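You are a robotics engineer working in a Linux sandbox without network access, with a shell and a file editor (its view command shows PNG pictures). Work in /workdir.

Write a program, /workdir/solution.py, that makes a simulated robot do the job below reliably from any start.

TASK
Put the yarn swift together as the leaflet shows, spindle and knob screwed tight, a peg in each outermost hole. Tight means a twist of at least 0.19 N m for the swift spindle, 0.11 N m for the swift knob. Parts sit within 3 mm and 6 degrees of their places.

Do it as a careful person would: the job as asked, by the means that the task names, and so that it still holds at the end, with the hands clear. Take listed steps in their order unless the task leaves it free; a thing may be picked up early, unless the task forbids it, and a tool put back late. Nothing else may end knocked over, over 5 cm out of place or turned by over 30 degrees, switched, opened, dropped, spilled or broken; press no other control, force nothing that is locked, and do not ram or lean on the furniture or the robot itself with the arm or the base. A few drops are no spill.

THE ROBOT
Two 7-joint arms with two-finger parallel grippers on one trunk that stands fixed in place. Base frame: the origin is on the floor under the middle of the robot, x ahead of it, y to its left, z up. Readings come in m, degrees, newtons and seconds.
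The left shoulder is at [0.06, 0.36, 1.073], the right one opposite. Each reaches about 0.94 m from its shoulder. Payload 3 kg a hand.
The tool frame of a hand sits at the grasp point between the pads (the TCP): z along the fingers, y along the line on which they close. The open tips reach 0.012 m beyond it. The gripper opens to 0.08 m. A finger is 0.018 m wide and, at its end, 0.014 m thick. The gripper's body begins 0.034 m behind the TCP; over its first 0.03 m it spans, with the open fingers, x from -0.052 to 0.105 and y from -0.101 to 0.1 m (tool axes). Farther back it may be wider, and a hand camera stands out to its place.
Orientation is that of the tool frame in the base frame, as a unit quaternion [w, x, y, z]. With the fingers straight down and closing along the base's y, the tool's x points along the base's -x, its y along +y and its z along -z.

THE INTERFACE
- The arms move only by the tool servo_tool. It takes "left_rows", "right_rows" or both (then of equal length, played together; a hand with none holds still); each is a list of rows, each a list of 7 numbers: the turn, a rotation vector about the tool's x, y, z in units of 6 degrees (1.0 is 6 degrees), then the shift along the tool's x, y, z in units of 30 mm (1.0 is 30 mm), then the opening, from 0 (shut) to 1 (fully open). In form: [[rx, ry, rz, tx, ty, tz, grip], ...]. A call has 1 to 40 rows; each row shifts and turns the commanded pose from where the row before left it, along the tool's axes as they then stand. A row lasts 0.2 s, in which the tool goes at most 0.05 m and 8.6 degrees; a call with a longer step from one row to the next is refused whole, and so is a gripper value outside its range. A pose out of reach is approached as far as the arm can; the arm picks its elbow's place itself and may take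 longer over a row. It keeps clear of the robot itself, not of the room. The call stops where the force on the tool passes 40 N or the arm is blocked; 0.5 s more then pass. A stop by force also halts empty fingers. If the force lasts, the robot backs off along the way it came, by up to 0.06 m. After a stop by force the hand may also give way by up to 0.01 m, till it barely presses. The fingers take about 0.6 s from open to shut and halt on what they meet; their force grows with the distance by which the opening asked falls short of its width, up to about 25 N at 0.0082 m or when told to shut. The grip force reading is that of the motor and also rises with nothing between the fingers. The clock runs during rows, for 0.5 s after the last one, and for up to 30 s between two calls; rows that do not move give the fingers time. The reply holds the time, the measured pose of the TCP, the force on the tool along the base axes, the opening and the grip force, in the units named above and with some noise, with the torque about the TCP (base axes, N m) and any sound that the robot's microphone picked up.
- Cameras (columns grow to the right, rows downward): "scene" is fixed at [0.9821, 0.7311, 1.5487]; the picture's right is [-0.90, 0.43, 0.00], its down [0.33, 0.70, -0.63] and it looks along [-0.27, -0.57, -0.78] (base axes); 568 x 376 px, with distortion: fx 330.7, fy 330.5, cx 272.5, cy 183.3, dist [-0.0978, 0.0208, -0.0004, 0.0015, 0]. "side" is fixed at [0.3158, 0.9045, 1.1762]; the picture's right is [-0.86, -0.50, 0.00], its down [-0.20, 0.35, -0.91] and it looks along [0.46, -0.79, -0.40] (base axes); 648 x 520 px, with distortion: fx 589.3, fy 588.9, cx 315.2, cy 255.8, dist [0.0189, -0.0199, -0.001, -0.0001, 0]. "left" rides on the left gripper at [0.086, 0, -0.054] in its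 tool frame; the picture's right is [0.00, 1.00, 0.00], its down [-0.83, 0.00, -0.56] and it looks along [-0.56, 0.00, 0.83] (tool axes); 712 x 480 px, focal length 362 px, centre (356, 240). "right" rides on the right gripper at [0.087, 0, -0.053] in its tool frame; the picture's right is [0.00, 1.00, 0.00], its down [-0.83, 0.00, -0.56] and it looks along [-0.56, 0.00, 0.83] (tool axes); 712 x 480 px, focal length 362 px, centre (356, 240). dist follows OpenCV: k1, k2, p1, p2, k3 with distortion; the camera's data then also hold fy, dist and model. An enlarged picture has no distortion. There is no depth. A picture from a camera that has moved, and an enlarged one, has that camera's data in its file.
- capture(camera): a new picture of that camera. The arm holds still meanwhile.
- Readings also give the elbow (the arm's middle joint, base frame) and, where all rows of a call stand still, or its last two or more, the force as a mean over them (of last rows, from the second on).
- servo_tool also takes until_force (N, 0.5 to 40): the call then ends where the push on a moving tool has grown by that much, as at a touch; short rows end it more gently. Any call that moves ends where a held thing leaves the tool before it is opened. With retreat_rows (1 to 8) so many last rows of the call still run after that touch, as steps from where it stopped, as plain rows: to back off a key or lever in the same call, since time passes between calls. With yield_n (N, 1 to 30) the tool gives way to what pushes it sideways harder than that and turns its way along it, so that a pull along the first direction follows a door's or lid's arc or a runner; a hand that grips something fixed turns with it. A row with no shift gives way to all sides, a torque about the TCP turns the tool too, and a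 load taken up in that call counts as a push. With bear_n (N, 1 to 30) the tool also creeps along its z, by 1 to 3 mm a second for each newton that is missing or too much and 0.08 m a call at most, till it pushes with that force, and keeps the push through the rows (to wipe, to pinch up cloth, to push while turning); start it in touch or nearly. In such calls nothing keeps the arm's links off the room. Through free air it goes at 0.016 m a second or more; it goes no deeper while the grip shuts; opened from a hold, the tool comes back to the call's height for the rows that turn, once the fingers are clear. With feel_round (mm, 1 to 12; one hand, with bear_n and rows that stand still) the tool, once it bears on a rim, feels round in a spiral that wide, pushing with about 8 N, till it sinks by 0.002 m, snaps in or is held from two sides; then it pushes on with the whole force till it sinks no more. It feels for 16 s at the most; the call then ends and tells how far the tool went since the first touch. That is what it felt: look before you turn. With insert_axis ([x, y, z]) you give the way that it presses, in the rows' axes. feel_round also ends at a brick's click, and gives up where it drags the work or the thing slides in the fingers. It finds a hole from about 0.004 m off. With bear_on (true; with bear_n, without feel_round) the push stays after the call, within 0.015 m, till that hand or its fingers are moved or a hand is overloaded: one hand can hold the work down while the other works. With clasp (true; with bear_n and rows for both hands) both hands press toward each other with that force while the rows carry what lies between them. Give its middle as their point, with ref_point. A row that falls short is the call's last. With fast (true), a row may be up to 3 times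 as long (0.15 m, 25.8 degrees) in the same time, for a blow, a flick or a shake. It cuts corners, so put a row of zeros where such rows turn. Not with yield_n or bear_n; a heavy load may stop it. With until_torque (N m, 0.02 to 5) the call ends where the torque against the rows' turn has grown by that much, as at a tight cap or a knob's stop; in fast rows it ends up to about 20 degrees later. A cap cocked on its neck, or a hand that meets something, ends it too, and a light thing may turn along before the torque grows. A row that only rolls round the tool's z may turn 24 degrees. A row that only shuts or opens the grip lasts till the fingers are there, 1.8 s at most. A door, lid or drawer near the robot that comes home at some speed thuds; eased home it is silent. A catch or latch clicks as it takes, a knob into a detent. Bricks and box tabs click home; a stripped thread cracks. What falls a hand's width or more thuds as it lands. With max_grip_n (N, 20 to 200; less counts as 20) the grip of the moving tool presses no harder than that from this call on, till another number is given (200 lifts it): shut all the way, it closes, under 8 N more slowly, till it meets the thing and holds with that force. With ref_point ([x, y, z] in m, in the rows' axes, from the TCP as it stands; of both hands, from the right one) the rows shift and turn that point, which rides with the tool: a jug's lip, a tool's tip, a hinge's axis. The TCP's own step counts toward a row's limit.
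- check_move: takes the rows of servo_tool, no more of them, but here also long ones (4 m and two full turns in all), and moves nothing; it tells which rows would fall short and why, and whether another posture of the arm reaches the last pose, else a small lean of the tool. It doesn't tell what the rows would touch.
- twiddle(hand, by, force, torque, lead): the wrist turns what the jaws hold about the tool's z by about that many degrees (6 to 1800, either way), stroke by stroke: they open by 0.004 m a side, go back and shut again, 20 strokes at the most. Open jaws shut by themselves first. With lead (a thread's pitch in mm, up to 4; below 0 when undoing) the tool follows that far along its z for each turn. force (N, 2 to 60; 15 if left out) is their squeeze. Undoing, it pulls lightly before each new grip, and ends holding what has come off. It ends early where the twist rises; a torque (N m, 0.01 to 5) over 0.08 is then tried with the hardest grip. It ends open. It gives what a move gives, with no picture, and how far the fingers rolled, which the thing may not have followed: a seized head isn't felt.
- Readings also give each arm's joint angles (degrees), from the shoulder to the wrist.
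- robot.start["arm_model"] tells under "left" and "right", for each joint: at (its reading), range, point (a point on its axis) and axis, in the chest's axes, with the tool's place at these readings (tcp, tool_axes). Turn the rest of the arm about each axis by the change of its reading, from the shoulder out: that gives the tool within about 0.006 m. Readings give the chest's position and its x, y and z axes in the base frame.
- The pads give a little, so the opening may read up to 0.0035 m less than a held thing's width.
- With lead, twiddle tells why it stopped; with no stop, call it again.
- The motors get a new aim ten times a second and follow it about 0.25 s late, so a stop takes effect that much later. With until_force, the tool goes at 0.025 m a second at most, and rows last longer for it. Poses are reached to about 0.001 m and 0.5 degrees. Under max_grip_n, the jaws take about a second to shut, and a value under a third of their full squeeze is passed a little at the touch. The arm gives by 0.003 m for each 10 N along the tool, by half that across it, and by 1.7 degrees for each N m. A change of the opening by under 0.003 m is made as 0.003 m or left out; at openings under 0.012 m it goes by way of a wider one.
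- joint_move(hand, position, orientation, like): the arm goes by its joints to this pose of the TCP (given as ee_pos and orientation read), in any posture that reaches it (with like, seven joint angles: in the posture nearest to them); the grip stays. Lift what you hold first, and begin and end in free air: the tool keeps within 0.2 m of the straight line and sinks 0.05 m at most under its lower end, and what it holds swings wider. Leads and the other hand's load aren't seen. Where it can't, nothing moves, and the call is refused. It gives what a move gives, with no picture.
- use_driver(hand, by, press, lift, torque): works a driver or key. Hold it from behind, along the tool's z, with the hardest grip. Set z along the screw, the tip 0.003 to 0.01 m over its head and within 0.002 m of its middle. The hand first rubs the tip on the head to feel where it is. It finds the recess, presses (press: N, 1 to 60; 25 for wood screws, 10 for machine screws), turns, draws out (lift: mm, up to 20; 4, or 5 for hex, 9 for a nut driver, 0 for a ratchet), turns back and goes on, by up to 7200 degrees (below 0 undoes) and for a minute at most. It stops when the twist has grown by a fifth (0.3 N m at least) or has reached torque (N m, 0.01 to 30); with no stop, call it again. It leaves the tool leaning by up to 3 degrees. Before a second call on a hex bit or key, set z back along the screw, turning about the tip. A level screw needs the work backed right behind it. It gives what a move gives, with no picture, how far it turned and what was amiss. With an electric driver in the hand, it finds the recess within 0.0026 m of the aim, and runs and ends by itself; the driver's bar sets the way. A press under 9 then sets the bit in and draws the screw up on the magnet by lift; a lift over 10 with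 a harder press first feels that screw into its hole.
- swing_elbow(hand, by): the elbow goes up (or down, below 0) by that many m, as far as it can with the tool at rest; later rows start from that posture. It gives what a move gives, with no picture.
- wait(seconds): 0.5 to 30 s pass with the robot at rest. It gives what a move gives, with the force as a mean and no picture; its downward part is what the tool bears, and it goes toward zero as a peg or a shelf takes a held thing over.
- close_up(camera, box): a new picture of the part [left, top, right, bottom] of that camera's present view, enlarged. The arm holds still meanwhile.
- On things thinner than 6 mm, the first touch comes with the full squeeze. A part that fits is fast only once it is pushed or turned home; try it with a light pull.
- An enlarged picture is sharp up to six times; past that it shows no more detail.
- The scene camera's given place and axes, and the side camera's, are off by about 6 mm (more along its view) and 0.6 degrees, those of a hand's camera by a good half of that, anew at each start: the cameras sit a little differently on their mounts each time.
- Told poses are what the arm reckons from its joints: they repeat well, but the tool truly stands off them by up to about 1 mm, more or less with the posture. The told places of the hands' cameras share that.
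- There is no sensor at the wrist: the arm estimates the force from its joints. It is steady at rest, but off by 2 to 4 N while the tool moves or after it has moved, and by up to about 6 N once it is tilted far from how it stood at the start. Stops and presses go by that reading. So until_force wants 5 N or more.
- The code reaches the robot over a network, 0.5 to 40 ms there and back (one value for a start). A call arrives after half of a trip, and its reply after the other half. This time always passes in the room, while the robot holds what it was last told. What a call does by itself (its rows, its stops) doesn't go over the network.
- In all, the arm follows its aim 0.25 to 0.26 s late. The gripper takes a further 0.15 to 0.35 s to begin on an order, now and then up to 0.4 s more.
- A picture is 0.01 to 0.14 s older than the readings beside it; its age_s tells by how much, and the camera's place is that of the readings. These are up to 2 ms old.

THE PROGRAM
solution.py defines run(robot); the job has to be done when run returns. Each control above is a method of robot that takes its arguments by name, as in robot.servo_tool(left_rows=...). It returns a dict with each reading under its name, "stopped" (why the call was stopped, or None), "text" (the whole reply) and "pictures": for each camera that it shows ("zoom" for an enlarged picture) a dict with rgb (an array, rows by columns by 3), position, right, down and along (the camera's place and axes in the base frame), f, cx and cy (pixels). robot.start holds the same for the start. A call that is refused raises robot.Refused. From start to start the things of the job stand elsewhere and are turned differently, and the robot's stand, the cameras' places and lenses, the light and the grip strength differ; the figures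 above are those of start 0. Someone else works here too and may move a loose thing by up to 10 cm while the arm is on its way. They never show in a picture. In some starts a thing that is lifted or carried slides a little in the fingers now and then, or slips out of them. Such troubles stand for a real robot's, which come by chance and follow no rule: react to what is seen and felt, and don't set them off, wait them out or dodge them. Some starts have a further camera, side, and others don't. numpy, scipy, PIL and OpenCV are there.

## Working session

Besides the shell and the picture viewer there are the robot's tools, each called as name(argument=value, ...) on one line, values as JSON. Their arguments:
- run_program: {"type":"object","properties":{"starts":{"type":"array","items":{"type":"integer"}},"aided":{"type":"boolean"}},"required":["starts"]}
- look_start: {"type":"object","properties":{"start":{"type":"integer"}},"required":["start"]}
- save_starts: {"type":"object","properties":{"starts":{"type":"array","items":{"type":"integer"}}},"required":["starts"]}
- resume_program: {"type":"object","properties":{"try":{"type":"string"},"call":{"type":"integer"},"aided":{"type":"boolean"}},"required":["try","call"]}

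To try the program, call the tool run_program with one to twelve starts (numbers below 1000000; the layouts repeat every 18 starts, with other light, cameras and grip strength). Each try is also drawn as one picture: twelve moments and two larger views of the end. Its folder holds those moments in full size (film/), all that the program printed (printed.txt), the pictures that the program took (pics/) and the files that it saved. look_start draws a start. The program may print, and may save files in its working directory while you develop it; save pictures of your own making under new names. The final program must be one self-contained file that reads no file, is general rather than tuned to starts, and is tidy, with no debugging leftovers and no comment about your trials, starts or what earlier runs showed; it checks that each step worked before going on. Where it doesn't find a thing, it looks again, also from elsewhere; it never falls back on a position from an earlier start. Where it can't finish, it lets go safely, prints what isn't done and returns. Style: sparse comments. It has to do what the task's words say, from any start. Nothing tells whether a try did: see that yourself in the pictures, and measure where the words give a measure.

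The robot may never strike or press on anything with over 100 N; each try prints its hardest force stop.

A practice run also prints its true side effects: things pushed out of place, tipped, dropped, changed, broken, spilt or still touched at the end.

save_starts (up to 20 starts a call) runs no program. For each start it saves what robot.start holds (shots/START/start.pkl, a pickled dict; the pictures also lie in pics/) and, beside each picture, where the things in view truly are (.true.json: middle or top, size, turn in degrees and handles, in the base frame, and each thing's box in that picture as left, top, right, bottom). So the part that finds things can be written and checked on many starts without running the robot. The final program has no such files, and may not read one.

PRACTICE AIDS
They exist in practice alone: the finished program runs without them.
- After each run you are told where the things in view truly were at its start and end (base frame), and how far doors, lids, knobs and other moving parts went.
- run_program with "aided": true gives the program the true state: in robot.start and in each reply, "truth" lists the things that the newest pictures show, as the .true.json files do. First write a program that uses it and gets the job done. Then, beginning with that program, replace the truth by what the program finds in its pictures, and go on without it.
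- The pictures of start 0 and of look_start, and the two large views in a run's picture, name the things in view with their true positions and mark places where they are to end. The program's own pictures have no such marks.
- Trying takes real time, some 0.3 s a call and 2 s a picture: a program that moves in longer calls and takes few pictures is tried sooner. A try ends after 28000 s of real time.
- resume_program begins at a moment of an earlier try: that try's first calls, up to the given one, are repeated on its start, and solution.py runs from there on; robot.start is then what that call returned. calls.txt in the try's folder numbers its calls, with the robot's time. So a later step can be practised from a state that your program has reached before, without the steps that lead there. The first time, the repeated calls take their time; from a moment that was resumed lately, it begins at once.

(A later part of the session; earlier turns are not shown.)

```bash
cd /workdir; cat dev/src/d_plan.py
```

```text
# ---------------------------------------------------------------- choosing grips

LIFT = 0.055  # how high the hand hovers


def gaps(poses, boxes, obstacles, far=0.03):
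    """For each pose, the least room between boxes that ride on it and the obstacles (up to far)."""
    (A, a), (B, b) = ([np.array(column) for column in zip(*group)] for group in (boxes, obstacles))
    room, back = np.full(len(poses), far), inv(B)
    for first in range(0, len(poses), 200):
        A_ = poses[first:first + 200, None] @ A
        t = np.tensordot(A_[..., 3], back[:, :3], (2, 2))
        n, i, j = np.nonzero(norm(np.maximum(np.abs(t) - b, 0), axis=-1) < far + norm(a, axis=1)[:, None])
        R = (back[j, :3, :3] @ A_[n, i, :3, :3]).transpose(0, 2, 1)
        crossed = unit(np.cross(np.eye(3)[:, None, None], R)).transpose(1, 0, 2, 3).reshape(-1, 9, 3)
        axes = np.concatenate([np.broadcast_to(np.eye(3), R.shape), R, crossed], 1)
        clear = np.abs(axes @ t[n, i, j, :, None]) - np.abs(axes) @ b[j, :, None]
        clear -= np.abs(axes @ R.transpose(0, 2, 1)) @ a[i, :, None]
        np.minimum.at(room, first + n, clear.max((1, 2)))
    return room


def lowest(poses, boxes):
    corners = np.vstack([carry(T, SIGNS * half) for T, half in boxes])
    return (poses[:, 2, :3] @ corners.T).min(1) + poses[:, 2, 3]


def apart(poses, T):
    """About how far each pose is turned from T, in radians."""
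    return np.sqrt(np.abs(3 - (poses[:, :3, :3] * T[:3, :3]).sum((1, 2))))


class Grip:
    """The tool's pose in a part's axes: at x and z (mm), tilted about the closing line and drawn back."""

    def __init__(self, width, x, z, tilt, back=0, gape=12, roll=0):
        self.width, self.open, self.tilt = width * MM, (width + gape) * MM, tilt
        self.T = shift(x * MM, 0, z * MM) @ turn(Y, tilt) @ DOWN @ shift(z=-back * MM) @ turn(Z, roll)
        self.cost = (x / 55) ** 2 + back / 4 + (tilt / 40) ** 2 * (abs(tilt) < 80) + (12 - gape) / 2

    def blindness(self):
        """What it costs that the camera sees the middle of a bar at a low angle, or not at all."""
        (x, _, z), eye = inv(self.T)[:3, 3] - CAMERA, carry(self.T, CAMERA)
        elevation = np.degrees(np.arctan2(eye[2] - 0.01, abs(eye[0])))
        shown = 8 < np.degrees(np.arctan2(-x, z + 0.015)) < 60 and elevation > 20
        return (max(0, 50 - elevation) / 12) ** 2 if shown else np.inf


def bar_grips(kind, width):
    grips = [Grip(width, s * x, 5.5, tilt, back, gape) for s in (-1, 1) for x in (36, 50, 70, 90, 110)
             for tilt in (-34, -25, -12, 0, 12, 25, 34) for back, gape in ((0, 12), (2, 12), (1, 6))]
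    room = gaps(np.array([grip.T for grip in grips]), PALM, SHAPES[kind].bulk)
    return [grip for grip, r in zip(grips, room) if r > 3 * MM]


TILTS = (0, -12, 12, -25, 25, -45, 45)
SHAFT, COLLAR_GRIP = Grip(8, 0, 13, 0), Grip(26, 0, -5.3, 38, 2)
GRIPS = {
    **{kind: bar_grips(kind, width) for kind, width in zip(BARS, (40, 40, 32, 32))},
    'ring': [Grip(36, 0, z, tilt, 1) for tilt in TILTS for z in (6, 2)],
    'knob': [Grip(29.7, 0, 3.5, tilt, back) for tilt in TILTS[:5] for back in (1, 4)]
    + [Grip(29.7, s * 3.5, 5.5 * np.sign(90 - tilt), s * tilt, 4.5) for s in (-1, 1) for tilt in (35, 55, 90, 125, 145)],
    'peg': [Grip(14, 0, 20, tilt) for tilt in TILTS[:5]]
    + [Grip(14, 0, z, s * tilt, back, gape) for s in (-1, 1)
       for z, tilt, back in ((14, 54, 10), (-8, 54, 11), (14, 72, 7.5), (14, 90, 7), (-15, 90, 7), (14, 105, 7.5), (14, 120, 10))
       for gape in (12, 7)],
    'spindle': [SHAFT] + [Grip(26, 0, -14.9, s * tilt, 2, gape) for s in (-1, 1) for tilt in (80, 102, 112, 125)
                          for gape in (12, 7)]
    + [Grip(8, 0, z, s * 102, back, 7) for s in (-1, 1) for z, back in ((4, 4.5), (12, 6), (20, 8))]
    + [Grip(13.3, 0, -14.9, 90, 17, 8, roll) for roll in (-90, 90)],
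}


def alike(kind, T):
    """The poses that are the same to the part as this one."""
    if kind in BARS:
        return np.array([T, T @ turn(Z, 180)])
    if kind == 'peg hole':  # with the camera looking across the arm, an error in depth only turns the rotor
        return np.array([T @ turn(Z, s * a) for s in (-1, 1) for a in (70, 90, 110)])
    axis, frames = T[:3, 2], []
    for up in (axis, -axis)[:1 + (kind == 'ring')]:
        tilt = np.degrees(np.arccos(np.clip(up[2], -1, 1)))
        upright = flat(*T[:3, 3], np.degrees(np.arctan2(up[1], up[0]))) @ turn(Y, tilt) if tilt > 7 else shift(*T[:3, 3])
        frames += [upright @ turn(Z, a) for a in range(0, 360, 15)]
    return np.array(frames)


Move = namedtuple('Move', 'cost arm grip pick place seat')
```

```bash
cd /workdir; cat dev/src/e_scene.py
```

```text
# ---------------------------------------------------------------- what stands where

STEPS = ('foot', 'spindle', 'ring', 'lower arm', 'upper arm', 'knob', 'peg', 'peg', 'peg', 'peg')
HEIGHT = {'foot': 0, 'spindle': 0.0329, 'ring': 0.035, 'lower arm': 0.054, 'upper arm': 0.054, 'knob': 0.075}
ENTRY = {'foot': 0.022, 'spindle': 0.016, 'ring': 0.0465, 'lower arm': 0.0265, 'upper arm': 0.018, 'knob': 0.008,
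         'peg': 0.013}  # height over its seat at which a part first meets the swift
THREAD = {'spindle': 0.0045, 'knob': 0.007}
ROTOR = ('lower arm', 'upper arm', 'peg')
STILL = np.zeros(2)


class Scene:
    def __init__(self, arms):
        self.arms, self.board, self.rack, self.base = arms, Part('board'), Part('rack'), Part('base')
        self.stand, self.rotor, self.loose = [self.base], [], [Part(kind) for kind in STEPS]
        self.home = None  # where the base first lay

    def parts(self, *but):
        return [p for p in (self.rack, *self.stand, *self.rotor, *self.loose) if p.T is not None and p not in but]

    def obstacles(self, *but):
        """The parts, and round the board the room that the leaflet and other things on the table may take."""
        slope = self.board.T @ shift(0.215, 0, -0.01) @ turn(Y, 32)
        return (bulk(self.parts(*but)) + placed([span(-400, 400, 390, 600, -9, 38)], self.board.T)
                + placed([span(0, 99, -450, 450, 0, 340)], slope))

    def costs(self, arm, poses, opening, obstacles):
        """What it costs to bring the hand down to each of the poses; infinite where that can't be done."""
        hand, cost = fingers(opening) + PALM, np.full(len(poses), np.inf)
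        floor = np.where(overhang(self.board, poses[:, :3, 3]) > 0, TABLE, TOP)
        at = np.flatnonzero((poses[:, 2, 2] < -0.55) & (lowest(poses, hand) > floor + 0.8 * MM))
        strain = arm.strain(poses[at])
        at, strain = at[np.isfinite(strain)], strain[np.isfinite(strain)]
        T = poses[at]
        room = np.min([gaps(shift(z=z) @ T, hand, obstacles, 0.015) for z in (0, LIFT / 2, LIFT)], 0)
        room[gaps(T, hand, bulk([self.board]), MM) < 0.8 * MM] = 0
        twisted = apart(T, arm.T)
        away = np.minimum(1, norm(T[:, :2, 3] - arm.T[:2, 3], axis=1) / 0.04 + 2 * twisted) + 0.1 * twisted
        awkward = 4 * (1 + T[:, 2, 2]) + 8 * np.abs(T[:, 2, 1]) + 4 * (1 - room / 0.015) ** 2
        blind = 4 * (gaps(T, SIGHT, obstacles, MM) < 0)
        failed = sum(1.5 * (apart(T, S) < 0.6) * (norm(T[:, :3, 3] - S[:3, 3], axis=1) < 0.012) for S in arm.shunned)
        cost[at] = np.where(room > 2.5 * MM, strain + awkward + away + blind + failed, np.inf)
        return cost

    def table(self, arm, kind, places, grips, obstacles):
        """For each place of the part and each grip, the cost of the best tool pose, and that pose."""
        poses = np.array([alike(kind, T) for T in places])[:, None] @ np.array([grip.T for grip in grips])[:, None]
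        cost = np.zeros(poses.shape[:3])
        for opening in {grip.open for grip in grips}:
            at = [grip.open == opening for grip in grips]
            cost[:, at] = self.costs(arm, poses[:, at].reshape(-1, 4, 4), opening, obstacles).reshape(cost[:, at].shape)
        best = np.take_along_axis(poses, cost.argmin(2)[..., None, None, None], 2)[:, :, 0]
        return cost.min(2) + [grip.cost / 2 for grip in grips], best

    def reach(self, part, obstacles):
        """The least that it costs to take the part where it lies."""
        return min(self.table(arm, part.kind, [part.T], GRIPS[part.kind], obstacles)[0].min() for arm in self.arms)

    def arrange(self):
        """Sets the swift level, and its rotor on the spindle."""
        for group, z in ((self.stand, 0.011), (self.rotor, 0.065)):
            if group:
                fix = flat(*self.base.p[:2], TOP + z, heading(group[0].T)) @ inv(group[0].T)
                for part in group:
                    part.T = fix @ part.T

    def displace(self, degrees, slide):
        """Turns the rotor, and slides the whole swift."""
        spun = about(self.base.p, turn(Z, degrees))
        for part in self.stand + self.rotor:
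            part.T = shift(*slide) @ (spun @ part.T if part in self.rotor else part.T)

    @contextmanager
    def suppose(self, degrees, slide=STILL):
        self.displace(degrees, slide)
        yield
        self.displace(-degrees, -slide)

    def spin(self):
        return heading(inv(self.base.T) @ self.rotor[0].T) if self.rotor else 0.0

    def seats(self, kind):
        if kind == 'peg':
            holes = [bar_.T @ shift(x, 0, 0.041) for bar_ in self.rotor[:2] for x in (-0.16, 0.16)]
            return [T for T in holes if all(norm(T[:3, 3] - peg.p) > 0.03 for peg in self.rotor[2:])]
        return [self.base.T @ flat(0, 0, HEIGHT[kind], {'foot': 90, 'upper arm': 90 + self.spin()}.get(kind, 0))]

    def seat_of(self, part):
        """The free seat nearest to the part, turned as the part is, as far as the seat allows."""
        seat = min(self.seats(part.kind), key=lambda T: norm(T[:3, 3] - part.p))
        if part.kind in BARS:
            return max(alike(part.kind, seat), key=lambda T: T[:3, 0] @ part.T[:3, 0])
        return pose((swing(part.T[:3, 2], seat[:3, 2]) @ part.T)[:3, :3], seat[:3, 3])

    def misfit(self, part):
        """How far the part is beside and over its seat, and turned from it (degrees)."""
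        off = inv(self.seat_of(part)) @ part.T
        return norm(off[:2, 3]), off[2, 3], np.degrees(Rotation.from_matrix(off[:3, :3]).magnitude())

    def seated(self, part, height=0.0, slack=0):
        """Whether the part is on its seat, or at most that high over it and turned by slack degrees more."""
        beside, over, turned_ = self.misfit(part)
        return (beside < (2.2 if part.kind in THREAD else 5) * MM and -5 * MM < over < height + 2 * MM
                and turned_ < slack + (3 if part.kind in BARS else 6))

    def add(self, part):
        self.arrange()
        part.T = self.seat_of(part)
        self.loose.remove(part)
        (self.rotor if part.kind in ROTOR else self.stand).append(part)

    def ghosts(self, *kinds):
        return [Part(kind, self.seats(kind)[0]) for kind in kinds if any(p.kind == kind for p in self.loose)]

    def sockets(self, kind):
        """Poses in the rack's free holes."""
        if kind not in ('peg', 'spindle'):
            return []
        holes = [self.rack.T @ shift(x * MM, 0, {'peg': 0.045, 'spindle': 0.0384}[kind]) for x in SOCKETS]
        return [T for T in holes if all(norm(T[:2, 3] - p.p[:2]) > 0.02 or p.p[2] > T[2, 3] + 0.02 for p in self.parts(self.rack))]

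    def free_places(self, part):
        """Poses in which the part could be laid down on the board, clear of all else and of the swift to be."""
        kind = part.kind
        turns = {'ring': [np.eye(4)], 'knob': [np.eye(4)] + [turn(Z, a) @ turn(Y, 90) for a in range(0, 360, 45)] * int(lean(part.T) > 60)}
        tilt = {'spindle': 102, 'peg': 87}.get(kind, 0)
        turns = turns.get(kind) or [turn(Z, a) @ turn(Y, tilt) for a in range(0, 360 if tilt else 180, 45)]
        spots = [carry(self.board.T, np.array([x, y, 0])) for x in np.arange(-0.15, 0.11, 0.05) for y in np.arange(-0.25, 0.31, 0.05)]
        poses = np.array([shift(*spot[:2], rest_height(kind, R)) @ R for spot in spots for R in turns])
        poses = poses[[overhang(self.board, carry(T, part.shape.corners)).max() == 0 for T in poses]]
        room = gaps(poses, part.shape.bulk, self.obstacles(part) + bulk(self.ghosts('foot') * (kind != 'foot')), 0.06)
        best = np.argsort(norm(poses[:, :2, 3] - self.board.p[:2] + (0.12, 0.08), axis=1) - 5 * room)
        return list(poses[[i for i in best if room[i] > 0.015][:12 * len(turns) + 12]])

    def refit(self, views, reach=5, degrees=3):
        """Fits the swift to the views. Returns how well it fits where its parts are to be seen."""
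        self.arrange()
        others, wide = self.parts(), (reach, reach, 0, 0, 0, degrees)
        hits = [best_fit(self.stand + self.rotor, views, others, (3, 3, 1.5, 0.25, 0.25, 2), wide)]
        if self.rotor:
            spun, tipped = (1.5, 1.5, 0, 0, 0, 10), (0, 0, 0, 4, 4, 3)
            play = (1.5, 1.5, 0.7, 0.2, 0.2, 3) if self.stand[-1].kind == 'knob' else (1.5, 1.5, 1.5, 0.7, 0.7, 3)
            hits = [best_fit(self.rotor, views, others, play, spun, tipped),
                    best_fit(self.stand, views, others, (1, 1, 1, 0.2, 0.2, 2), spun)]
        elif len(self.stand) > 1:  # the foot has play in its notch
            groups = self.stand[1:2], self.stand[:1] + self.stand[2:]
            hits = [fit(Body(group, (0.3, 0.3, 0.05, 0.02, 0.02, 0.2)), views, others, (4, 3))[1] for group in groups]
        return share(np.concatenate(hits), 40)

    def track(self, views, reach=5, degrees=3):
        """Follows the swift from where it was, further afield if it doesn't fit there."""
        group, best = self.stand + self.rotor, (0.0, None)
        before = [part.T for part in group]
        for turned_, wider in ((0, 0), (0, 10), (-15, 4), (-30, 4)):
            if best[0] < 0.62:
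                put(group, about(before[0][:3, 3], turn(Z, turned_)) @ np.array(before))
                score = self.refit(views, reach + wider, max(degrees, 8 * bool(wider))) - 0.05 * bool(wider)
                best = max(best, (score, [part.T for part in group]), key=lambda b: b[0])
        put(group, best[1] if best[0] > 0.5 else before)
        if best[0] <= 0.5:
            raise Trouble('the swift is not where it was')

    def find_swift(self, views):
        """Finds the swift as far as it is built: where it was, or else wherever there is a walnut bar."""
        group, before, best = self.stand + self.rotor, self.base.T, (0.0, None)
        shape = np.array([inv(before) @ part.T for part in group])
        spots = patches('base', views, self.loose, self.board, (0.26, 0.04), np.arange(0, 180, 2), 2)
        starts = [before] + [flat(*p, before[2, 3], heading(before) + wrap(a - heading(before), 90)) for p, a in spots]
        for spin, start in itertools.product((0, 20, -20, 40, -40, 60, -60, 80, -80) if self.rotor else (0,), starts):
            if best[0] < 0.75:
                put(group, [start @ turn(Z, spin * (part in self.rotor)) @ T for part, T in zip(group, shape)])
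                self.refit(views, 20, 10)
                best = max(best, (self.refit(views), [part.T for part in group]), key=lambda b: b[0])
        put(group, best[1] if best[0] > 0.55 else before @ shape)
        if best[0] <= 0.55:
            raise Trouble('the swift was not found')

    def refit_load(self, arm, views):
        """Finds how the part lies between the fingers. Returns how well it fits."""
        part, others, tool = arm.load, self.parts(), views[0].tool
        frame = tool @ turn(Y, np.degrees(np.arctan2(arm.held[0, 2], arm.held[2, 2])))
        best, facets = (0.0, tool @ arm.held), 15 * (part.kind in THREAD)
        for slide, pivot_, good in ((0, 0, 1), (5, 0, 0.85), (14, 0, 0.7), *((6, a, 0.62) for a in (14, -14, 28, -28))):
            if best[0] < good:
                part.T = tool @ turn(Y, pivot_) @ arm.held
                search(Body([part], (9,) * 6, frame), views[:1], others, (slide, 0, slide, 0, min(2 * slide, 12), 0))
                search(Body([part], (9,) * 6, part.T), views, others, (0, 0, 0, 0, 0, facets))
                score = agreement(part, *refine(Body([part], (1.5, 0.3, 1.5, 0.7, 2, 0.7 + facets), frame), views, others))
                best = max(best, (score - slide / 200 - abs(pivot_) / 500, part.T), key=lambda b: b[0])
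        arm.held = inv(tool) @ best[1]
        part.T = arm.T @ arm.held
        return best[0]

    def find(self, part, views):
        """Finds a loose part anew, unless it is still where it was."""
        if part.T is None or recognise(part, views, self.parts(), 8) < 0.78:
            part.T, seats = None, []
            if part.kind == self.loose[0].kind and part is not self.base:
                seats = [seat @ shift(z=THREAD.get(part.kind, 0) / 2) for seat in self.seats(part.kind)]
            best, finder = (0.6, None), find_bar if part.kind in BARS else find_small
            for level in LEVELS:
                if best[0] < 0.7:
                    sockets = self.sockets(part.kind) + seats if level == 0 else []
                    for score, T in finder(part.kind, views, self.parts(), self.board, sockets, level):
                        if level == 0 or gaps(T[None], part.shape.bulk, bulk(self.parts()))[0] < 4 * MM:
                            best = max(best, (score - 0.05 * bool(level), T), key=lambda b: b[0])
            part.T = best[1]
        part.lay = part.T

    def take_in(self, views):
        """Brings all places up to date from pictures of the whole board."""
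        if self.board.T is None:
            self.board.T = find_board(views)
            self.rack.T = self.board.T @ shift(y=-0.33)
            body = Body([self.board, self.rack], (20, 20, 0.1, 0.01, 0.01, 2))
            search(body, views, [], (20, 20, 0, 0, 0, 1))
            if share(fit(body, views, [], (8, 6, 4, 3))[1]) < 0.35:
                self.board.T = self.rack.T = None
                raise Trouble('the board was not found')
        grid = np.array([(x, y, 0) for x in np.arange(-0.18, 0.19, 0.02) for y in np.arange(-0.3, 0.36, 0.02)])
        wood = carry(self.board.T, grid)
        for arm in self.arms:
            own = [view for view in views if view.arm is arm]
            colours = [view.sample(view.rgb, view.project(wood[view.open_to(wood, [])])[0][None])[0] for view in own]
            arm.white = np.median(np.vstack(colours), 0) if own else arm.white
        for view in views:
            anchor(view, [self.board, self.rack], self.parts())
        if len(self.stand) == 1:
            self.find(self.base, views)
        else:
            self.find_swift(views)
        if self.base.T is None:
            raise Trouble('the base was not found')
        self.home = self.base.p[:2] if self.home is None else self.home
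        self.arrange()
        for part in sorted(self.loose, key=lambda p: (p.kind not in BARS, p.kind != 'peg')):
            self.find(part, views)
```

```bash
cd /workdir; cat dev/src/b_see.py
```

```text
# ---------------------------------------------------------------- fitting shapes to pictures

def camera_pose(picture):
    R = Rotation.from_matrix(np.column_stack([picture[k] for k in ('right', 'down', 'along')]))
    return pose(R.as_matrix(), picture['position'])


class View:
    def __init__(self, picture, arm):
        self.arm, self.opening = arm, arm.opening
        self.rgb = cv2.GaussianBlur(np.asarray(picture['rgb'], np.float32), (0, 0), 0.6)
        self.told = camera_pose(picture)
        self.tool = self.told @ inv(arm.mount)
        self.f, self.centre = picture['f'], np.array([picture['cx'], picture['cy']]) - 0.5
        self.size = np.array(self.rgb.shape[1::-1])
        self.fix, self.maps, self.tints = np.eye(4), None, None

    @property
    def T(self):
        return self.fix @ self.told @ self.arm.lens

    def project(self, points):
        q = carry(inv(self.T), points)
        return self.centre + self.f * q[..., :2] / np.maximum(q[..., 2:], 1e-3), q[..., 2]

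    def slopes(self, points):
        """How the pixels of these points go with their places: n x 2 x 3."""
        q = carry(inv(self.T), points)
        R = self.T[:3, :3].T
        return (R[:2] - q[:, :2, None] / q[:, 2:, None] * R[2]) * (self.f / q[:, 2:, None])

    def ground(self, pixels, z):
        ray = np.column_stack([(np.atleast_2d(pixels) - self.centre) / self.f, np.ones(len(np.atleast_2d(pixels)))])
        ray = ray @ self.T[:3, :3].T
        return self.T[:3, 3] + ray * ((z - self.T[2, 3]) / np.minimum(ray[:, 2:], -1e-3))

    def sample(self, image, pixels):
        pixels = pixels.astype(np.float32)
        if not pixels.size:
            return np.zeros(pixels.shape[:-1] + image.shape[2:], np.float32)
        return cv2.remap(image, pixels[..., 0], pixels[..., 1], cv2.INTER_LINEAR, borderMode=cv2.BORDER_REPLICATE)

    def open_to(self, points, parts, own=()):
        """Which points are in the picture and behind neither the hand nor any of the parts."""
        pixels, depth = self.project(points)
        seen = (depth > 0.02) & ((pixels > 3) & (pixels < self.size - 4)).all(1)
        covers = [(Shape(fingers(self.opening + MM)), self.fix @ self.tool, MM)] * all(p.kind != 'pads' for p in own)
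        covers += [(p.shape, p.T, -0.2 * MM) for p in {*parts, *own} if p.T is not None]
        for shape, T, skin in covers:
            back, at = inv(T), np.flatnonzero(seen)
            seen[at] = ~shape.hides(carry(back, points[at]), carry(back, self.T[:3, 3]), skin)
        return seen

    def edges(self, group, others):
        """Points about 3 px apart on the group's visible edges, and the edges' normals in the picture."""
        found = [p.shape.edges(carry(inv(p.T), self.T[:3, 3])) for p in group]
        points = np.vstack([carry(p.T, e[0]) for p, e in zip(group, found)])
        steps = np.vstack([e[1] @ p.T[:3, :3].T for p, e in zip(group, found)])
        along = self.project(points + steps)[0] - self.project(points)[0]
        keep = np.diff(np.cumsum(np.minimum(norm(along, axis=1) / 3, 1)) // 1, prepend=0) > 0
        keep[keep] = self.open_to(points[keep], others, group)
        return points[keep], unit(along[keep])[:, ::-1] * [1, -1]

    def free_of(self, parts):
        """A mask of the pixels that neither the fingers nor the parts cover."""
        mask = np.ones(self.size[::-1], np.uint8)
        for T, half in placed(fingers(self.opening), self.fix @ self.tool) + bulk(parts):
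            pixels, depth = self.project(carry(T, SIGNS * (half + 2 * MM)))
            if depth.min() > 0.01:
                cv2.fillConvexPoly(mask, cv2.convexHull(pixels.astype(np.int32)), 0)
        return mask

    def tint(self, name):
        """Which pixels have this colour, judged against the colour of the board."""
        if self.tints is None:
            log = np.log((cv2.GaussianBlur(self.rgb, (0, 0), 0.8) + 6) / (self.arm.white + 6))
            light, warm, yellow = log.mean(2), log[..., 0] - log[..., 1], log[..., 1] - log[..., 2]
            red, brass = (warm - 0.6 * yellow > 0.42) & (warm > 0.33), (yellow - warm > 0.42) & (warm > -0.1)
            walnut = ((warm - 0.75 * yellow > 0.075) & (light < -0.17) | (light < -1) & (warm > 0)) & ~red & ~brass
            beech = (warm + 0.12 * light > 0.045) & (light > -0.8) & ~walnut & ~red & ~brass
            self.tints = {'red': red, 'brass': brass, 'walnut': walnut, 'beech': beech, 'teal': warm < -0.5}
        return self.tints[name].astype(np.float32)

    def edge_maps(self):
        """How much each pixel looks like a sharp edge, for eight directions."""
        if self.maps is None:
            gx, gy = (cv2.Sobel(self.rgb, cv2.CV_32F, *d, scale=1 / 8) for d in ((1, 0), (0, 1)))
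            light = cv2.GaussianBlur(self.rgb.mean(2), (0, 0), 3) + 25
            self.maps = []
            for a in np.arange(8) * np.pi / 8:
                g = contrast(gx * np.float32(np.cos(a)) + gy * np.float32(np.sin(a))) / light
                g = g * g / (g * g + 0.035 ** 2)
                self.maps.append(cv2.GaussianBlur(g, (0, 0), 0.8) - cv2.GaussianBlur(g, (0, 0), 5) * 0.7)
            self.maps = np.array(self.maps)
        return self.maps

    def offsets(self, points, normals, reach):
        """For each point, how far along its normal the picture's edge lies, and how clear that is."""
        s = np.arange(-reach - 2, reach + 2.01, 0.5)
        line_ = self.project(points)[0][:, None] + s[:, None] * normals[:, None]
        side = (normals[:, ::-1] * [1, -1])[:, None]
        colour = sum(self.sample(self.rgb, line_ + k * side) for k in (-1.2, 0, 1.2)) / 3
        g = contrast(colour[:, 4:] - colour[:, :-4]) / 2
        s, rows = s[2:-2], np.arange(len(points))
        g /= colour.mean((1, 2))[:, None] + 25
        peak = (g[:, 1:-1] >= g[:, :-2]) & (g[:, 1:-1] > g[:, 2:])
        clear = g[:, 1:-1] / (g[:, 1:-1] + 0.04)
        i = np.argmax(peak * clear * np.exp(-(s[1:-1] / reach) ** 2), axis=1)
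        a, b, c = g[rows, i], g[rows, i + 1], g[rows, i + 2]
        offset = s[i + 1] + 0.25 * np.clip((a - c) / np.minimum(a - 2 * b + c, -1e-9), -2, 2)
        return offset, peak[rows, i] * b ** 2 / (b ** 2 + 0.025 ** 2)


def contrast(change):
    """Size of a change of colour; a change of hue counts for more than one of brightness."""
    grey = change.mean(-1)
    return np.sqrt(grey ** 2 + 3 * ((change - grey[..., None]) ** 2).mean(-1))


class Body:
    """Parts that move as one in a fit, free by sigma (mm and degrees) along and about a frame's axes."""

    def __init__(self, parts, sigma, frame=None):
        self.parts = parts
        self.frame = shift(*parts[0].p) if frame is None else frame
        self.sigma = np.r_[np.array(sigma[:3]) * MM, np.radians(sigma[3:])] + 1e-7
        self.first, self.xi = [p.T for p in parts], np.zeros(6)

    def move(self, step):
        self.xi = self.xi + step
        for part, T in zip(self.parts, self.first):
            part.T = self.frame @ twist(self.xi) @ inv(self.frame) @ T

    def levers(self, points):
        return levers(self.frame @ shift(*self.xi[:3]), points)


def levers(frame, points):
    """How points go with a small shift and turn in the frame's axes: n x 3 x 6."""
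    axes = frame[:3, :3].T
    turns = np.cross(axes[None], (points - frame[:3, 3])[:, None])
    return np.concatenate([np.broadcast_to(axes, turns.shape), turns], 1).transpose(0, 2, 1)


def search(body, views, others, reach):
    """Tries shifts and turns up to reach (mm and degrees) and keeps the one that fits the edges best."""
    reach = np.r_[np.array(reach[:3]) * MM, np.radians(reach[3:])]
    sets = []
    for view in views:
        points, normals = view.edges(body.parts, others)
        pick = slice(None, None, 1 + len(points) // 350)
        points, normals = points[pick], normals[pick]
        if len(points):
            bins = np.round(np.arctan2(normals[:, 1], normals[:, 0]) * 8 / np.pi).astype(int) % 8
            sets.append((view, view.project(points)[0], view.slopes(points) @ body.levers(points), bins))
    if not sets:
        return 0.0
    rate = np.sqrt(np.mean(np.vstack([(s[2] ** 2).sum(1) for s in sets]), axis=0))
    pitch = 1.6
    while np.prod(2 * np.ceil(reach * rate / pitch) + 1) > 30000:
        pitch *= 1.1
    grid = [np.linspace(-r, r, 2 * int(np.ceil(r * k / pitch)) + 1) for r, k in zip(reach, rate)]
    trials = np.stack(np.meshgrid(*grid, indexing='ij'), -1).reshape(-1, 6).astype(np.float32)
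    score = np.zeros(len(trials))
    for view, pixels, slope, bins in sets:
        maps = view.edge_maps()
        for i in range(0, len(trials), 3000):
            u, v = (np.clip(trials[i:i + 3000] @ slope[:, k].T.astype(np.float32) + (pixels[:, k] + 0.5).astype(np.float32),
                            0, view.size[k] - 1).astype(np.int32) for k in (0, 1))
            score[i:i + 3000] += maps[bins, v, u].sum(1)
    score *= 1 - 0.04 * ((trials / (reach + 1e-9)) ** 2).sum(1)
    body.move(trials[np.argmax(score)])
    return score.max() / (10 + sum(len(s[1]) for s in sets))


def fit(body, views, others, reaches=(4, 3, 2)):
    """Settles the body on the edges in the views. Returns its edge points and how well each found an edge."""
    prior = body.sigma ** -2.0
    for reach in reaches:
        found = []
        for view in views:
            points, normals = view.edges(body.parts, others)
            if len(points):
                slope = (normals[:, None] @ view.slopes(points) @ body.levers(points))[:, 0]
                found.append((points, slope, *view.offsets(points, normals, reach)))
        if not found:
            return np.zeros((0, 3)), np.zeros(0)
        points, J, gaps, clear = (np.concatenate(column) for column in zip(*found))
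        step = np.zeros(6)
        for scale in np.geomspace(reach, reach / 3.5, 6):
            weight = clear / (1 + ((gaps - J @ step) / scale) ** 2) ** 2 / 4
            step = np.linalg.solve((J.T * weight) @ J + np.diag(prior), J.T @ (weight * gaps) - prior * body.xi)
        body.move(step)
    return points, clear * (np.abs(gaps - J @ step) < 1.3)


def refine(body, views, others):
    """Fits the body to the whole picture and then to its enlargements as well."""
    found = fit(body, views[:1], others)
    return fit(body, views, others, (6, 4, 3)) if len(views) > 1 else found


def best_fit(parts, views, others, sigma, *reaches):
    """Fits the parts where they are, and again after a search within each reach, which must do clearly better."""
    origin, best = [part.T for part in parts], (-1.0,)
    for k, reach in enumerate([None, *reaches]):
        if k < 2 or best[0] < 0.8:
            put(parts, origin)
            if reach:
                search(Body(parts, (9,) * 6), views[:1], others, reach)
            hits = refine(Body(parts, sigma), views, others)[1]
            if share(hits, 40) > best[0] + 0.04:
                best = share(hits, 40), [part.T for part in parts], hits
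                origin = best[1] if reach else origin
    put(parts, best[1])
    return best[2]


def share(hits, fewest=12):
    return hits.sum() / max(len(hits), fewest)


def agreement(part, points, hits):
    """How well a part's edges were found. A bar must match crosswise too, or it could lie anywhere along its line."""
    if part.kind not in BARS:
        return share(hits)
    crosswise = np.abs(carry(inv(part.T), points)[:, 1]) < part.shape.corners[:, 1].max() - 2 * MM
    return min(share(hits, 40), share(hits[crosswise]) + 0.2)


def colour_share(part, views, others):
    name, core = COLOURS[part.kind]
    points, hits = carry(part.T, core), [np.zeros(0)]
    for view in views:
        seen = points[view.open_to(points, [p for p in others if p is not part])]
        if len(seen):
            hits.append(view.sample(view.tint(name), view.project(seen)[0][None])[0])
    return share(np.concatenate(hits), 2)
```

```bash
cd /workdir; cat dev/src/b_see2.py; cat dev/src/c_arm.py
```

```text
# ---------------------------------------------------------------- finding things

def top_map(views, image_of, middle, z, half, cell):
    """The mean of the views' images as seen from above on the plane z (rows go along y)."""
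    ticks = np.arange(-half, half, cell)
    points = np.stack(np.broadcast_arrays(middle[0] + ticks, middle[1] + ticks[:, None], z), -1)
    total = weight = 0
    for view in views:
        image, mask = image_of(view)
        pixels, depth = view.project(points)
        valid = view.sample(mask, pixels) * (depth > 0) * ((pixels > 0) & (pixels < view.size - 1)).all(-1)
        total, weight = total + valid * view.sample(image, pixels), weight + valid
    return (total / np.maximum(weight, 1)).astype(np.float32)


def rectangles(image, middle, cell, size, rim, headings, count):
    """The places and headings where a rectangle stands out most from its rim."""
    n, inner = len(image), [2 * int(s / cell / 2) + 1 for s in size]
    outer, peaks = [k + 2 * round(rim / cell) for k in inner], []
    for angle in headings:
        M = cv2.getRotationMatrix2D((n / 2, n / 2), float(angle), 1)
        turned_ = cv2.warpAffine(image, M, (n, n))
        inside, whole = (cv2.boxFilter(turned_, -1, tuple(k), normalize=False, borderType=cv2.BORDER_CONSTANT)
                         for k in (inner, outer))
        score = inside / np.prod(inner) - 0.7 * (whole - inside) / (np.prod(outer) - np.prod(inner))
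        for _ in range(count):
            _, best, _, (u, v) = cv2.minMaxLoc(score)
            peaks.append((best, middle[:2] + (cv2.invertAffineTransform(M) @ [u, v, 1] - n / 2) * cell, angle))
            cv2.rectangle(score, (u - inner[0] // 2, v - inner[1] // 2), (u + inner[0] // 2, v + inner[1] // 2), -9, -1)
    kept = []
    for best, p, angle in sorted(peaks, key=lambda peak: -peak[0]):
        beside = [np.abs(carry(inv(flat(*q, 0, a)), np.r_[p, 0]))[:2] > np.array(size) * 0.7 for _, q, a in kept]
        if all(d.any() or abs(wrap(angle - k[2], 180)) > 30 for d, k in zip(beside, kept)) and len(kept) < count:
            kept.append((best, p, angle))
    return kept


def find_board(views):
    def warmth(view):
        log = np.log(view.rgb + 6)
        bright = view.rgb[..., 1] > 0.6 * np.percentile(view.rgb[..., 1], 85)
        warm = log[..., 0] - log[..., 1]
        return np.clip(warm - np.percentile(warm[bright], 75) + 0.15, -0.12, 0.12) * bright, view.free_of([])
    middle = np.array([0.75, 0.1])
    image = top_map(views, warmth, middle, TOP, 0.7, 4 * MM)
    _, p, angle = rectangles(image, middle, 4 * MM, (0.39, 0.74), 0.02, np.arange(-20, 20.1, 1), 1)[0]
    return flat(*p, TOP, angle)


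def anchor(view, parts, others):
    """Corrects the view's camera so that the parts, taken as one, fit its picture."""
    body = Body(parts, (8, 8, 8, 0.5, 0.5, 1), shift(*view.ground(view.centre, TOP)[0]))
    search(body, [view], others, (14, 14, 12, 0, 0, 0))
    score = share(fit(body, [view], others, (8, 6, 4, 3, 2))[1])
    view.fix = body.frame @ inv(twist(body.xi)) @ inv(body.frame) @ view.fix
    body.move(-body.xi)
    return score


def calibrate(view):
    """Finds how the camera sits on its mount from the open finger pads, and returns how well they fit."""
    pads = Part('pads', view.tool)
    body = Body([pads], (5, 5, 5, 0.3, 0.3, 0.3), view.tool)
    search(body, [view], [], (11, 11, 13, 0, 0, 0))
    score = share(fit(body, [view], [], (4, 3, 2, 2))[1])
    if score > 0.7:
        view.arm.lens = inv(view.told) @ view.tool @ inv(pads.T) @ view.T
    return score


def pivot(part):
    """A frame at the part's thick place: upright, with x along it if it lies."""
    axis = part.T[:3, 0 if part.kind in BARS else 2]
    return flat(*carry(part.T, COLLAR * (part.kind == 'spindle')), np.degrees(np.arctan2(axis[1], axis[0])))


def rest_height(kind, R):
    return TOP - (SHAPES[kind].corners @ R[2, :3]).min()


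def locate(part, views, others, reach=6):
    """Refits a loose part within reach (mm) of where it is thought to be, and returns how well it fits."""
    facets = 15 * (part.kind in ('knob', 'spindle'))
    if part.kind in BARS:
        search(Body([part], (9,) * 6, pivot(part)), views, others, (reach, reach, 0, 0, 0, reach / 2))
        level = lean(part.T) < 1 and part.p[2] < TOP + 0.014
        sigma = (3, 3, 0.7, 0.1, 0.1, 2) if level else (3, 3, 1.5, 2, 1, 2)
        return agreement(part, *fit(Body([part], sigma, pivot(part)), views, others))
    lying = 45 < lean(part.T) < 135
    search(Body([part], (9,) * 6, pivot(part)), views, others, (reach, reach, 0, 0, reach * lying, 1.5 * reach * lying))
    if facets:
        search(Body([part], (9,) * 6, part.T), views, others, (0, 0, 0, 0, 0, facets))
    elif part.kind == 'peg' and not lying:  # it has play in its hole
        search(Body([part], (9,) * 6, part.T @ shift(z=-0.039)), views, others, (0, 0, 0, 11, 11, 0))
    steady = 2 if part.kind == 'peg' else 8
    score = share(fit(Body([part], (3, 3, 2, 9, 9, 9) if lying else (3, 3, 2, steady, steady, facets), pivot(part)), views, others)[1])
    if lean(part.T) < 7 and part.kind in ('ring', 'knob'):
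        part.T = flat(*part.p, heading(part.T))
        score = share(fit(Body([part], (2, 2, 1, 0.1, 0.1, facets)), views, others)[1])
    return score


def relocate(part, views, others):
    """Like locate; a bar that fits less than well is also tried further along its line."""
    start = part.T
    best = locate(part, views, others), part.T
    for slide in np.arange(-0.1, 0.101, 0.01) if part.kind in BARS and 0.2 < best[0] < 0.82 else ():
        part.T = start @ shift(slide)
        best = max(best, (locate(part, views, others) - 0.05, part.T), key=lambda b: b[0])
    part.T = best[1]
    return best[0]


def recognise(part, views, others, reach):
    """Like locate, but the colour has to be right as well."""
    return locate(part, views, others, reach) * min(1, colour_share(part, views, others) / 0.4)


def overhang(board, points, weights=(1, 1)):
    return norm(np.maximum(np.abs(carry(inv(board.T), points)[..., :2]) - (0.195, 0.37), 0) * weights, axis=-1)


def stray(board, points):
    """How unlikely a place is for a part. Off the board, the floor or the leaflet can look like one."""
    return overhang(board, points, (4, 2))


def patches(kind, views, others, board, size, headings, count, level=0.0):
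    """Places on and round the board where the kind's colour fills a rectangle of this size."""
    ticks, colour = np.arange(-0.55, 0.55, 2.5 * MM), COLOURS[kind][0]
    covers = [p for p in others if not level or p.kind not in COLOURS or COLOURS[p.kind][0] == colour]
    image = top_map(views, lambda v: (v.tint(colour), v.free_of(covers)), board.p, TOP + 0.013 + level, 0.55, 2.5 * MM)
    image *= np.clip(1 - stray(board, board.p + np.stack(np.broadcast_arrays(ticks, ticks[:, None], 0), -1)) / 0.25, 0, 1)
    return [(p, a) for strength, p, a in rectangles(image, board.p, 2.5 * MM, size, 0.015, headings, count) if strength > 0.12]


LEVELS = (0, 0.005, 0.012, 0.022, 0.036, 0.054, 0.072)  # by how much other parts may prop a part up


def tips(level, half):
    """The tilts of a long part that is propped up: none, or with one of its ends down."""
    tip = np.degrees(np.arcsin(min(level / half, 0.6)))
    return (0, tip, -tip) if level else (0,)


def find_bar(kind, views, others, board, seats, level):
    """Scores and poses for a bar: on a seat, or where its colour is and its notch shows the right way up."""
    size = np.ptp(SHAPES[kind].corners, axis=0)
    for trial in [Part(kind, seat) for seat in seats]:
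        yield recognise(trial, views, others, 8), trial.T
    spots = patches(kind, views, others, board, size[:2], np.arange(0, 180, 2), 4, level)
    for (p, angle), tip in itertools.product(spots, tips(level, size[0] / 2)):
        trials = [Part(k, flat(*p, TOP + size[2] / 2 + level, angle) @ turn(Y, tip)) for k in (kind, TWINS[kind])]
        if level:
            search(Body(trials[:1], (9,) * 6, trials[0].T), views, others, (0, 18, 9, 0, 3, 4))
            fit(Body(trials[:1], (1, 5, 5, 8, 4, 4), trials[0].T), views, others, (6, 4, 3))
        search(Body(trials[:1], (9,) * 6, trials[0].T), views, others, (45, 2, 0, 0, 0, 0) if level else (45, 18, 0, 0, 0, 2))
        score, detail = recognise(trials[0], views, others, 4) - 2 * overhang(board, trials[0].p), []
        trials[1].T = trials[0].T
        for trial in trials:
            points, hits = fit(Body([trial], (0.1,) * 6), views, others, (2,))
            detail.append(share(hits[norm(points - trial.p, axis=1) < 0.8 * size[1]], 30))
        if detail[0] > detail[1]:
            yield score, trials[0].T


def stances(kind, level):
    """The ways in which a small part may rest, as rotations."""
    def around(tilts, step):
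        return [turn(Z, a) @ turn(Y, tilt) for tilt in tilts for a in range(0, 360, step)]
    if kind in ('spindle', 'peg'):
        return around([(87 if kind == 'peg' else 102) + tip for tip in tips(level, 0.042)], 15)
    return [np.eye(4)] + around([28], 45) + (around([90], 20)[:9] if kind == 'ring' else around([90], 30) + [turn(X, 180)])


def find_small(kind, views, others, board, sockets, level):
    """Scores and poses for a small part: at a patch of its colour, or standing in one of the sockets."""
    guesses, side, poses = list(sockets), {'spindle': 0.018, 'peg': 0.014}.get(kind, 0.03), stances(kind, level)
    for spot, _ in patches(kind, views, others, board, (side, side), [0], 4, level):
        sunk = [overhang(board, np.r_[spot, TOP]) > 0.01 or not level and 0 < lean(R) < 45 for R in poses]
        heights = [rest_height(kind, poses[0] if level else R) + level - (TOP - TABLE) * low for R, low in zip(poses, sunk)]
        trials = [Part(kind, flat(*(spot - carry(R, COLOURS[kind][1].mean(0))[:2]), z) @ R) for R, z in zip(poses, heights)]
        reach = (30 if kind == 'peg' else 9, 9, 6 * bool(level), 0, 0, 0)
        scores = [search(Body([t], (9,) * 6, pivot(t)), views, others, reach) for t in trials]
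        guesses += [trials[k].T for k in {0, *np.argsort(scores)[-3:]}]
    for trial in [Part(kind, T) for T in guesses]:
        score = recognise(trial, views, others, 4) - stray(board, trial.p)
        yield score + 0.06 * (lean(trial.T) < 1 and score > 0.5), trial.T


# ---------------------------------------------------------------- the arms

class Arm:
    def __init__(self, robot, side):
        self.robot, self.side = robot, side
        self.load = self.held = self.grasp = self.taken = None
        self.lens, self.white = np.eye(4), np.ones(3)
        self.shunned = []  # tool poses with which the present step has failed
        start, model = robot.start, robot.start['arm_model'][side]
        chest = pose(np.array(start['chest axes']).T, start['chest position'])
        self.at, self.limits = np.radians(model['at']), np.radians(model['range'])
        self.pivots, self.axes = carry(chest, np.array(model['point'])), unit(np.array(model['axis']) @ chest[:3, :3].T)
        self.tcp = chest @ pose(np.array(model['tool_axes']).T, model['tcp'])
        self.sign = 1 if side == 'left' else -1
        self.rest = flat(0.63, self.sign * 0.56, TOP + 0.3) @ DOWN
        self.read(start)
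        self.mount = inv(self.T) @ camera_pose(start['pictures'][side])
        self.grip = min(1.0, self.opening / 0.08)

    def read(self, reply):
        w, x, y, z = reply[self.side + '_orientation']
        self.T = pose(Rotation.from_quat([x, y, z, w]).as_matrix(), reply[self.side + '_ee_pos'])
        self.opening, self.torque = reply[self.side + '_grip_width'], reply[self.side + '_moment'][2]
        self.joints = np.radians(reply[self.side + '_joint angles'])
        if self.load:
            part, self.load.T = self.load, self.T @ self.held
            if self.opening < self.grasp.width - 4.5 * MM:
                part.T, self.load = part.lay, None
                raise Trouble(f'the {part.kind} slipped out of the fingers')
        return reply

    def mid_roll(self, T):
        """The roll about the vertical in the middle of the wrist's travel, at this place (degrees)."""
        out = T[:3, 3] - 0.2 * T[:3, 2] - self.pivots[0]
        return np.degrees(self.sign * self.limits[6].mean() + np.arctan2(out[1], out[0]))

    def angles(self, T, bias=0.0):
        """Roll about the vertical, within the wrist's travel, and the lean of the fingers (degrees)."""
        tilt, middle = swing(-Z, T[:3, 2]), self.mid_roll(T) + bias
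        roll = middle + wrap(heading(inv(tilt) @ T @ DOWN) - middle)
        return np.r_[roll, Rotation.from_matrix(tilt[:3, :3]).as_rotvec(degrees=True)[:2]]

    def strain(self, poses):
        """How hard each tool pose is on the arm: 0 when easy, infinite when out of reach."""
        poses = np.asarray(poses).reshape(-1, 4, 4)
        n, strain = len(poses), np.full(len(poses), np.inf)
        out = poses[:, :3, 3] - 0.21 * poses[:, :3, 2] - self.pivots[0]
        near = norm(out, axis=1) < 0.81
        if not near.any():
            return strain
        poses, out, n = poses[near], out[near], near.sum()
        azimuth = np.arctan2(out[:, 1], out[:, 0])
        x = poses[:, :3, 0] - (poses[:, 2, 0] / (poses[:, 2, 2] - 1.001))[:, None] * (poses[:, :3, 2] - Z)
        middle = self.limits[6].mean()
        easy = np.tile(np.radians([0.0, 30, 0, 100, 0, 50, 0]), (n, 1))
        easy[:, 0] = -self.sign * azimuth
        easy[:, 6] = middle + wrap(self.sign * (np.arctan2(-x[:, 1], -x[:, 0]) - azimuth) - middle, 2 * np.pi)
        lo, hi = self.limits[:, 0] + np.radians([5, 5, 5, 24, 5, 7, 5]), self.limits[:, 1] - np.radians(5)
        q = np.clip(easy, lo, hi)
        skews = np.cross(np.eye(3), self.axes[:, None])
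        for i in range(22):
            R, t, J = np.tile(np.eye(3), (n, 1, 1)), np.zeros((n, 3)), np.zeros((n, 6, 7))
            for j, (K, pivot, axis) in enumerate(zip(skews, self.pivots, self.axes)):
                J[:, :3, j], J[:, 3:, j] = R @ pivot + t, R @ axis
                a = (q[:, j] - self.at[j])[:, None, None]
                R = R @ (np.eye(3) + np.sin(a) * K + (1 - np.cos(a)) * (K @ K))
                t = J[:, :3, j] - R @ pivot
            p = R @ self.tcp[:3, 3] + t
            J[:, :3] = np.cross(J[:, 3:], p[:, :, None] - J[:, :3], axis=1)
            J[:, 3:] *= 0.25
            miss = Rotation.from_matrix(poses[:, :3, :3] @ (R @ self.tcp[:3, :3]).transpose(0, 2, 1)).as_rotvec()
            miss = np.hstack([poses[:, :3, 3] - p, 0.25 * miss])
            pull = 0.2 * (easy - q) * [1, 1, 1, 0, 1, 1, 0] * (i < 14)
            free = miss[..., None] - J @ pull[..., None]
            step = (J.transpose(0, 2, 1) @ np.linalg.solve(J @ J.transpose(0, 2, 1) + 3e-4 * np.eye(6), free))[..., 0]
            q = np.clip(q + np.clip(step + pull, -0.4, 0.4), lo, hi)
        slack = np.degrees(np.minimum(q - lo, hi - q))
        cost = 3 * (np.maximum(0, 1 - slack / [20, 20, 20, 30, 20, 20, 15]) ** 2 + np.maximum(0, 1 - slack / 4) ** 2).sum(1)
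        cost += 3 * np.maximum(0, 1 - np.degrees(q[:, 5]) / 20) ** 2  # a straight wrist can't turn every way
        strain[near] = np.where(norm(miss, axis=1) < MM, cost, np.inf)
        return strain

    def path(self, a, b, stride=0.04, degrees=8.0):
        """Poses from a to b on a straight line, rolling the way that the wrist can."""
        wound = self.sign * np.degrees(self.joints[6] - self.limits[6].mean())
        first, last = self.angles(a, wound / 2), self.angles(b)
        if Rotation.from_matrix((inv(a) @ b)[:3, :3]).magnitude() < 0.4:
            last[0] = first[0] + wrap(last[0] - first[0])
        change = last - first
        n = int(max(1, np.ceil(norm(b[:3, 3] - a[:3, 3]) / stride), np.ceil((abs(change[0]) + norm(change[1:])) / degrees)))
        poses = []
        for t in np.arange(1, n + 1) / n:
            roll, *tilt = first + t * change
            place = a[:3, 3] + t * (b[:3, 3] - a[:3, 3])
            poses.append(twist(np.r_[place, np.radians(tilt), 0]) @ turn(Z, roll) @ DOWN)
        return poses

    def row(self, step=np.eye(4)):
        rotation = Rotation.from_matrix(step[:3, :3]).as_rotvec(degrees=True)
        return [float(v) for v in (*rotation / 6, *step[:3, 3] / 0.03, self.grip)]

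    def play(self, rows, **options):
        """Plays the rows and returns why they stopped, if they did."""
        for i in range(0, len(rows), 40):
            stopped = self.read(self.robot.servo_tool(**{self.side + '_rows': rows[i:i + 40]}, **options))['stopped']
            if stopped:
                return stopped
        return None

    def follow(self, poses, rest=0, **options):
        steps = [inv(a) @ b for a, b in zip([self.T] + poses, poses)]
        return self.play([self.row(step) for step in steps] + [self.row()] * rest, **options)

    def go(self, goal, stride=0.04, degrees=8.0, rest=0, **options):
        return self.follow(self.path(self.T, goal, stride, degrees), rest, **options)

    def off(self, goal):
        """Distance to a pose, with a degree counted as a millimetre."""
        return max(norm(goal[:3, 3] - self.T[:3, 3]),
                   np.degrees(Rotation.from_matrix((inv(goal) @ self.T)[:3, :3]).magnitude()) * MM)

    def settle(self, goal, within=0.6 * MM):
        for _ in range(3):
            if self.off(goal) < within or self.go(goal, 0.02, rest=1):
                break

    def lift_elbow(self):
        if abs(np.sin(self.joints[1]) * np.sin(self.joints[2])) > 0.35:
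            self.read(self.robot.swing_elbow(hand=self.side, by=0.2))

    def unwind(self):
        """Goes to the place of rest by the joints, into the plain posture."""
        self.read(self.robot.joint_move(hand=self.side, position=self.rest[:3, 3].tolist(), orientation=[0, 0, 1, 0],
                                        like=[-20, 12, 0, 110, 0, 60, -20]))

    def rise(self, height):
        return self.go(shift(z=height) @ self.T, 0.015)

    def roll(self, degrees):
        n = int(abs(degrees) / 20) + 1
        self.play([self.row(turn(Z, -degrees / n))] * n)

    def jaws(self, opening):
        self.grip = float(np.clip(opening / 0.08, 0, 1))
        self.play([self.row()] * 2)

    def clamp(self, width):
        self.jaws(0)
        if not -3.5 * MM < self.opening - width < 1.5 * MM:
            raise Trouble('the fingers did not close on the part')

    def release(self, opening):
        self.load = None
        self.jaws(opening)

    def look(self, *details):
        """A picture, followed by an enlargement for each set of points."""
        self.play([self.row()])
        views = [View(self.robot.capture(camera=self.side)['pictures'][self.side], self)]
        for points in details:
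            pixels, size = views[0].project(points)[0], views[0].size
            lo, hi = np.clip(pixels.min(0) - 20, 0, size), np.clip(pixels.max(0) + 20, 0, size)
            half = size * np.clip(((hi - lo) / size).max(), 0.25, 0.6) / 2
            middle = np.clip((lo + hi) / 2, half, size - half)
            box = [int(v) for v in (*middle - half, *middle + half)]
            views.append(View(self.robot.close_up(camera=self.side, box=box)['pictures']['zoom'], self))
        return views
```

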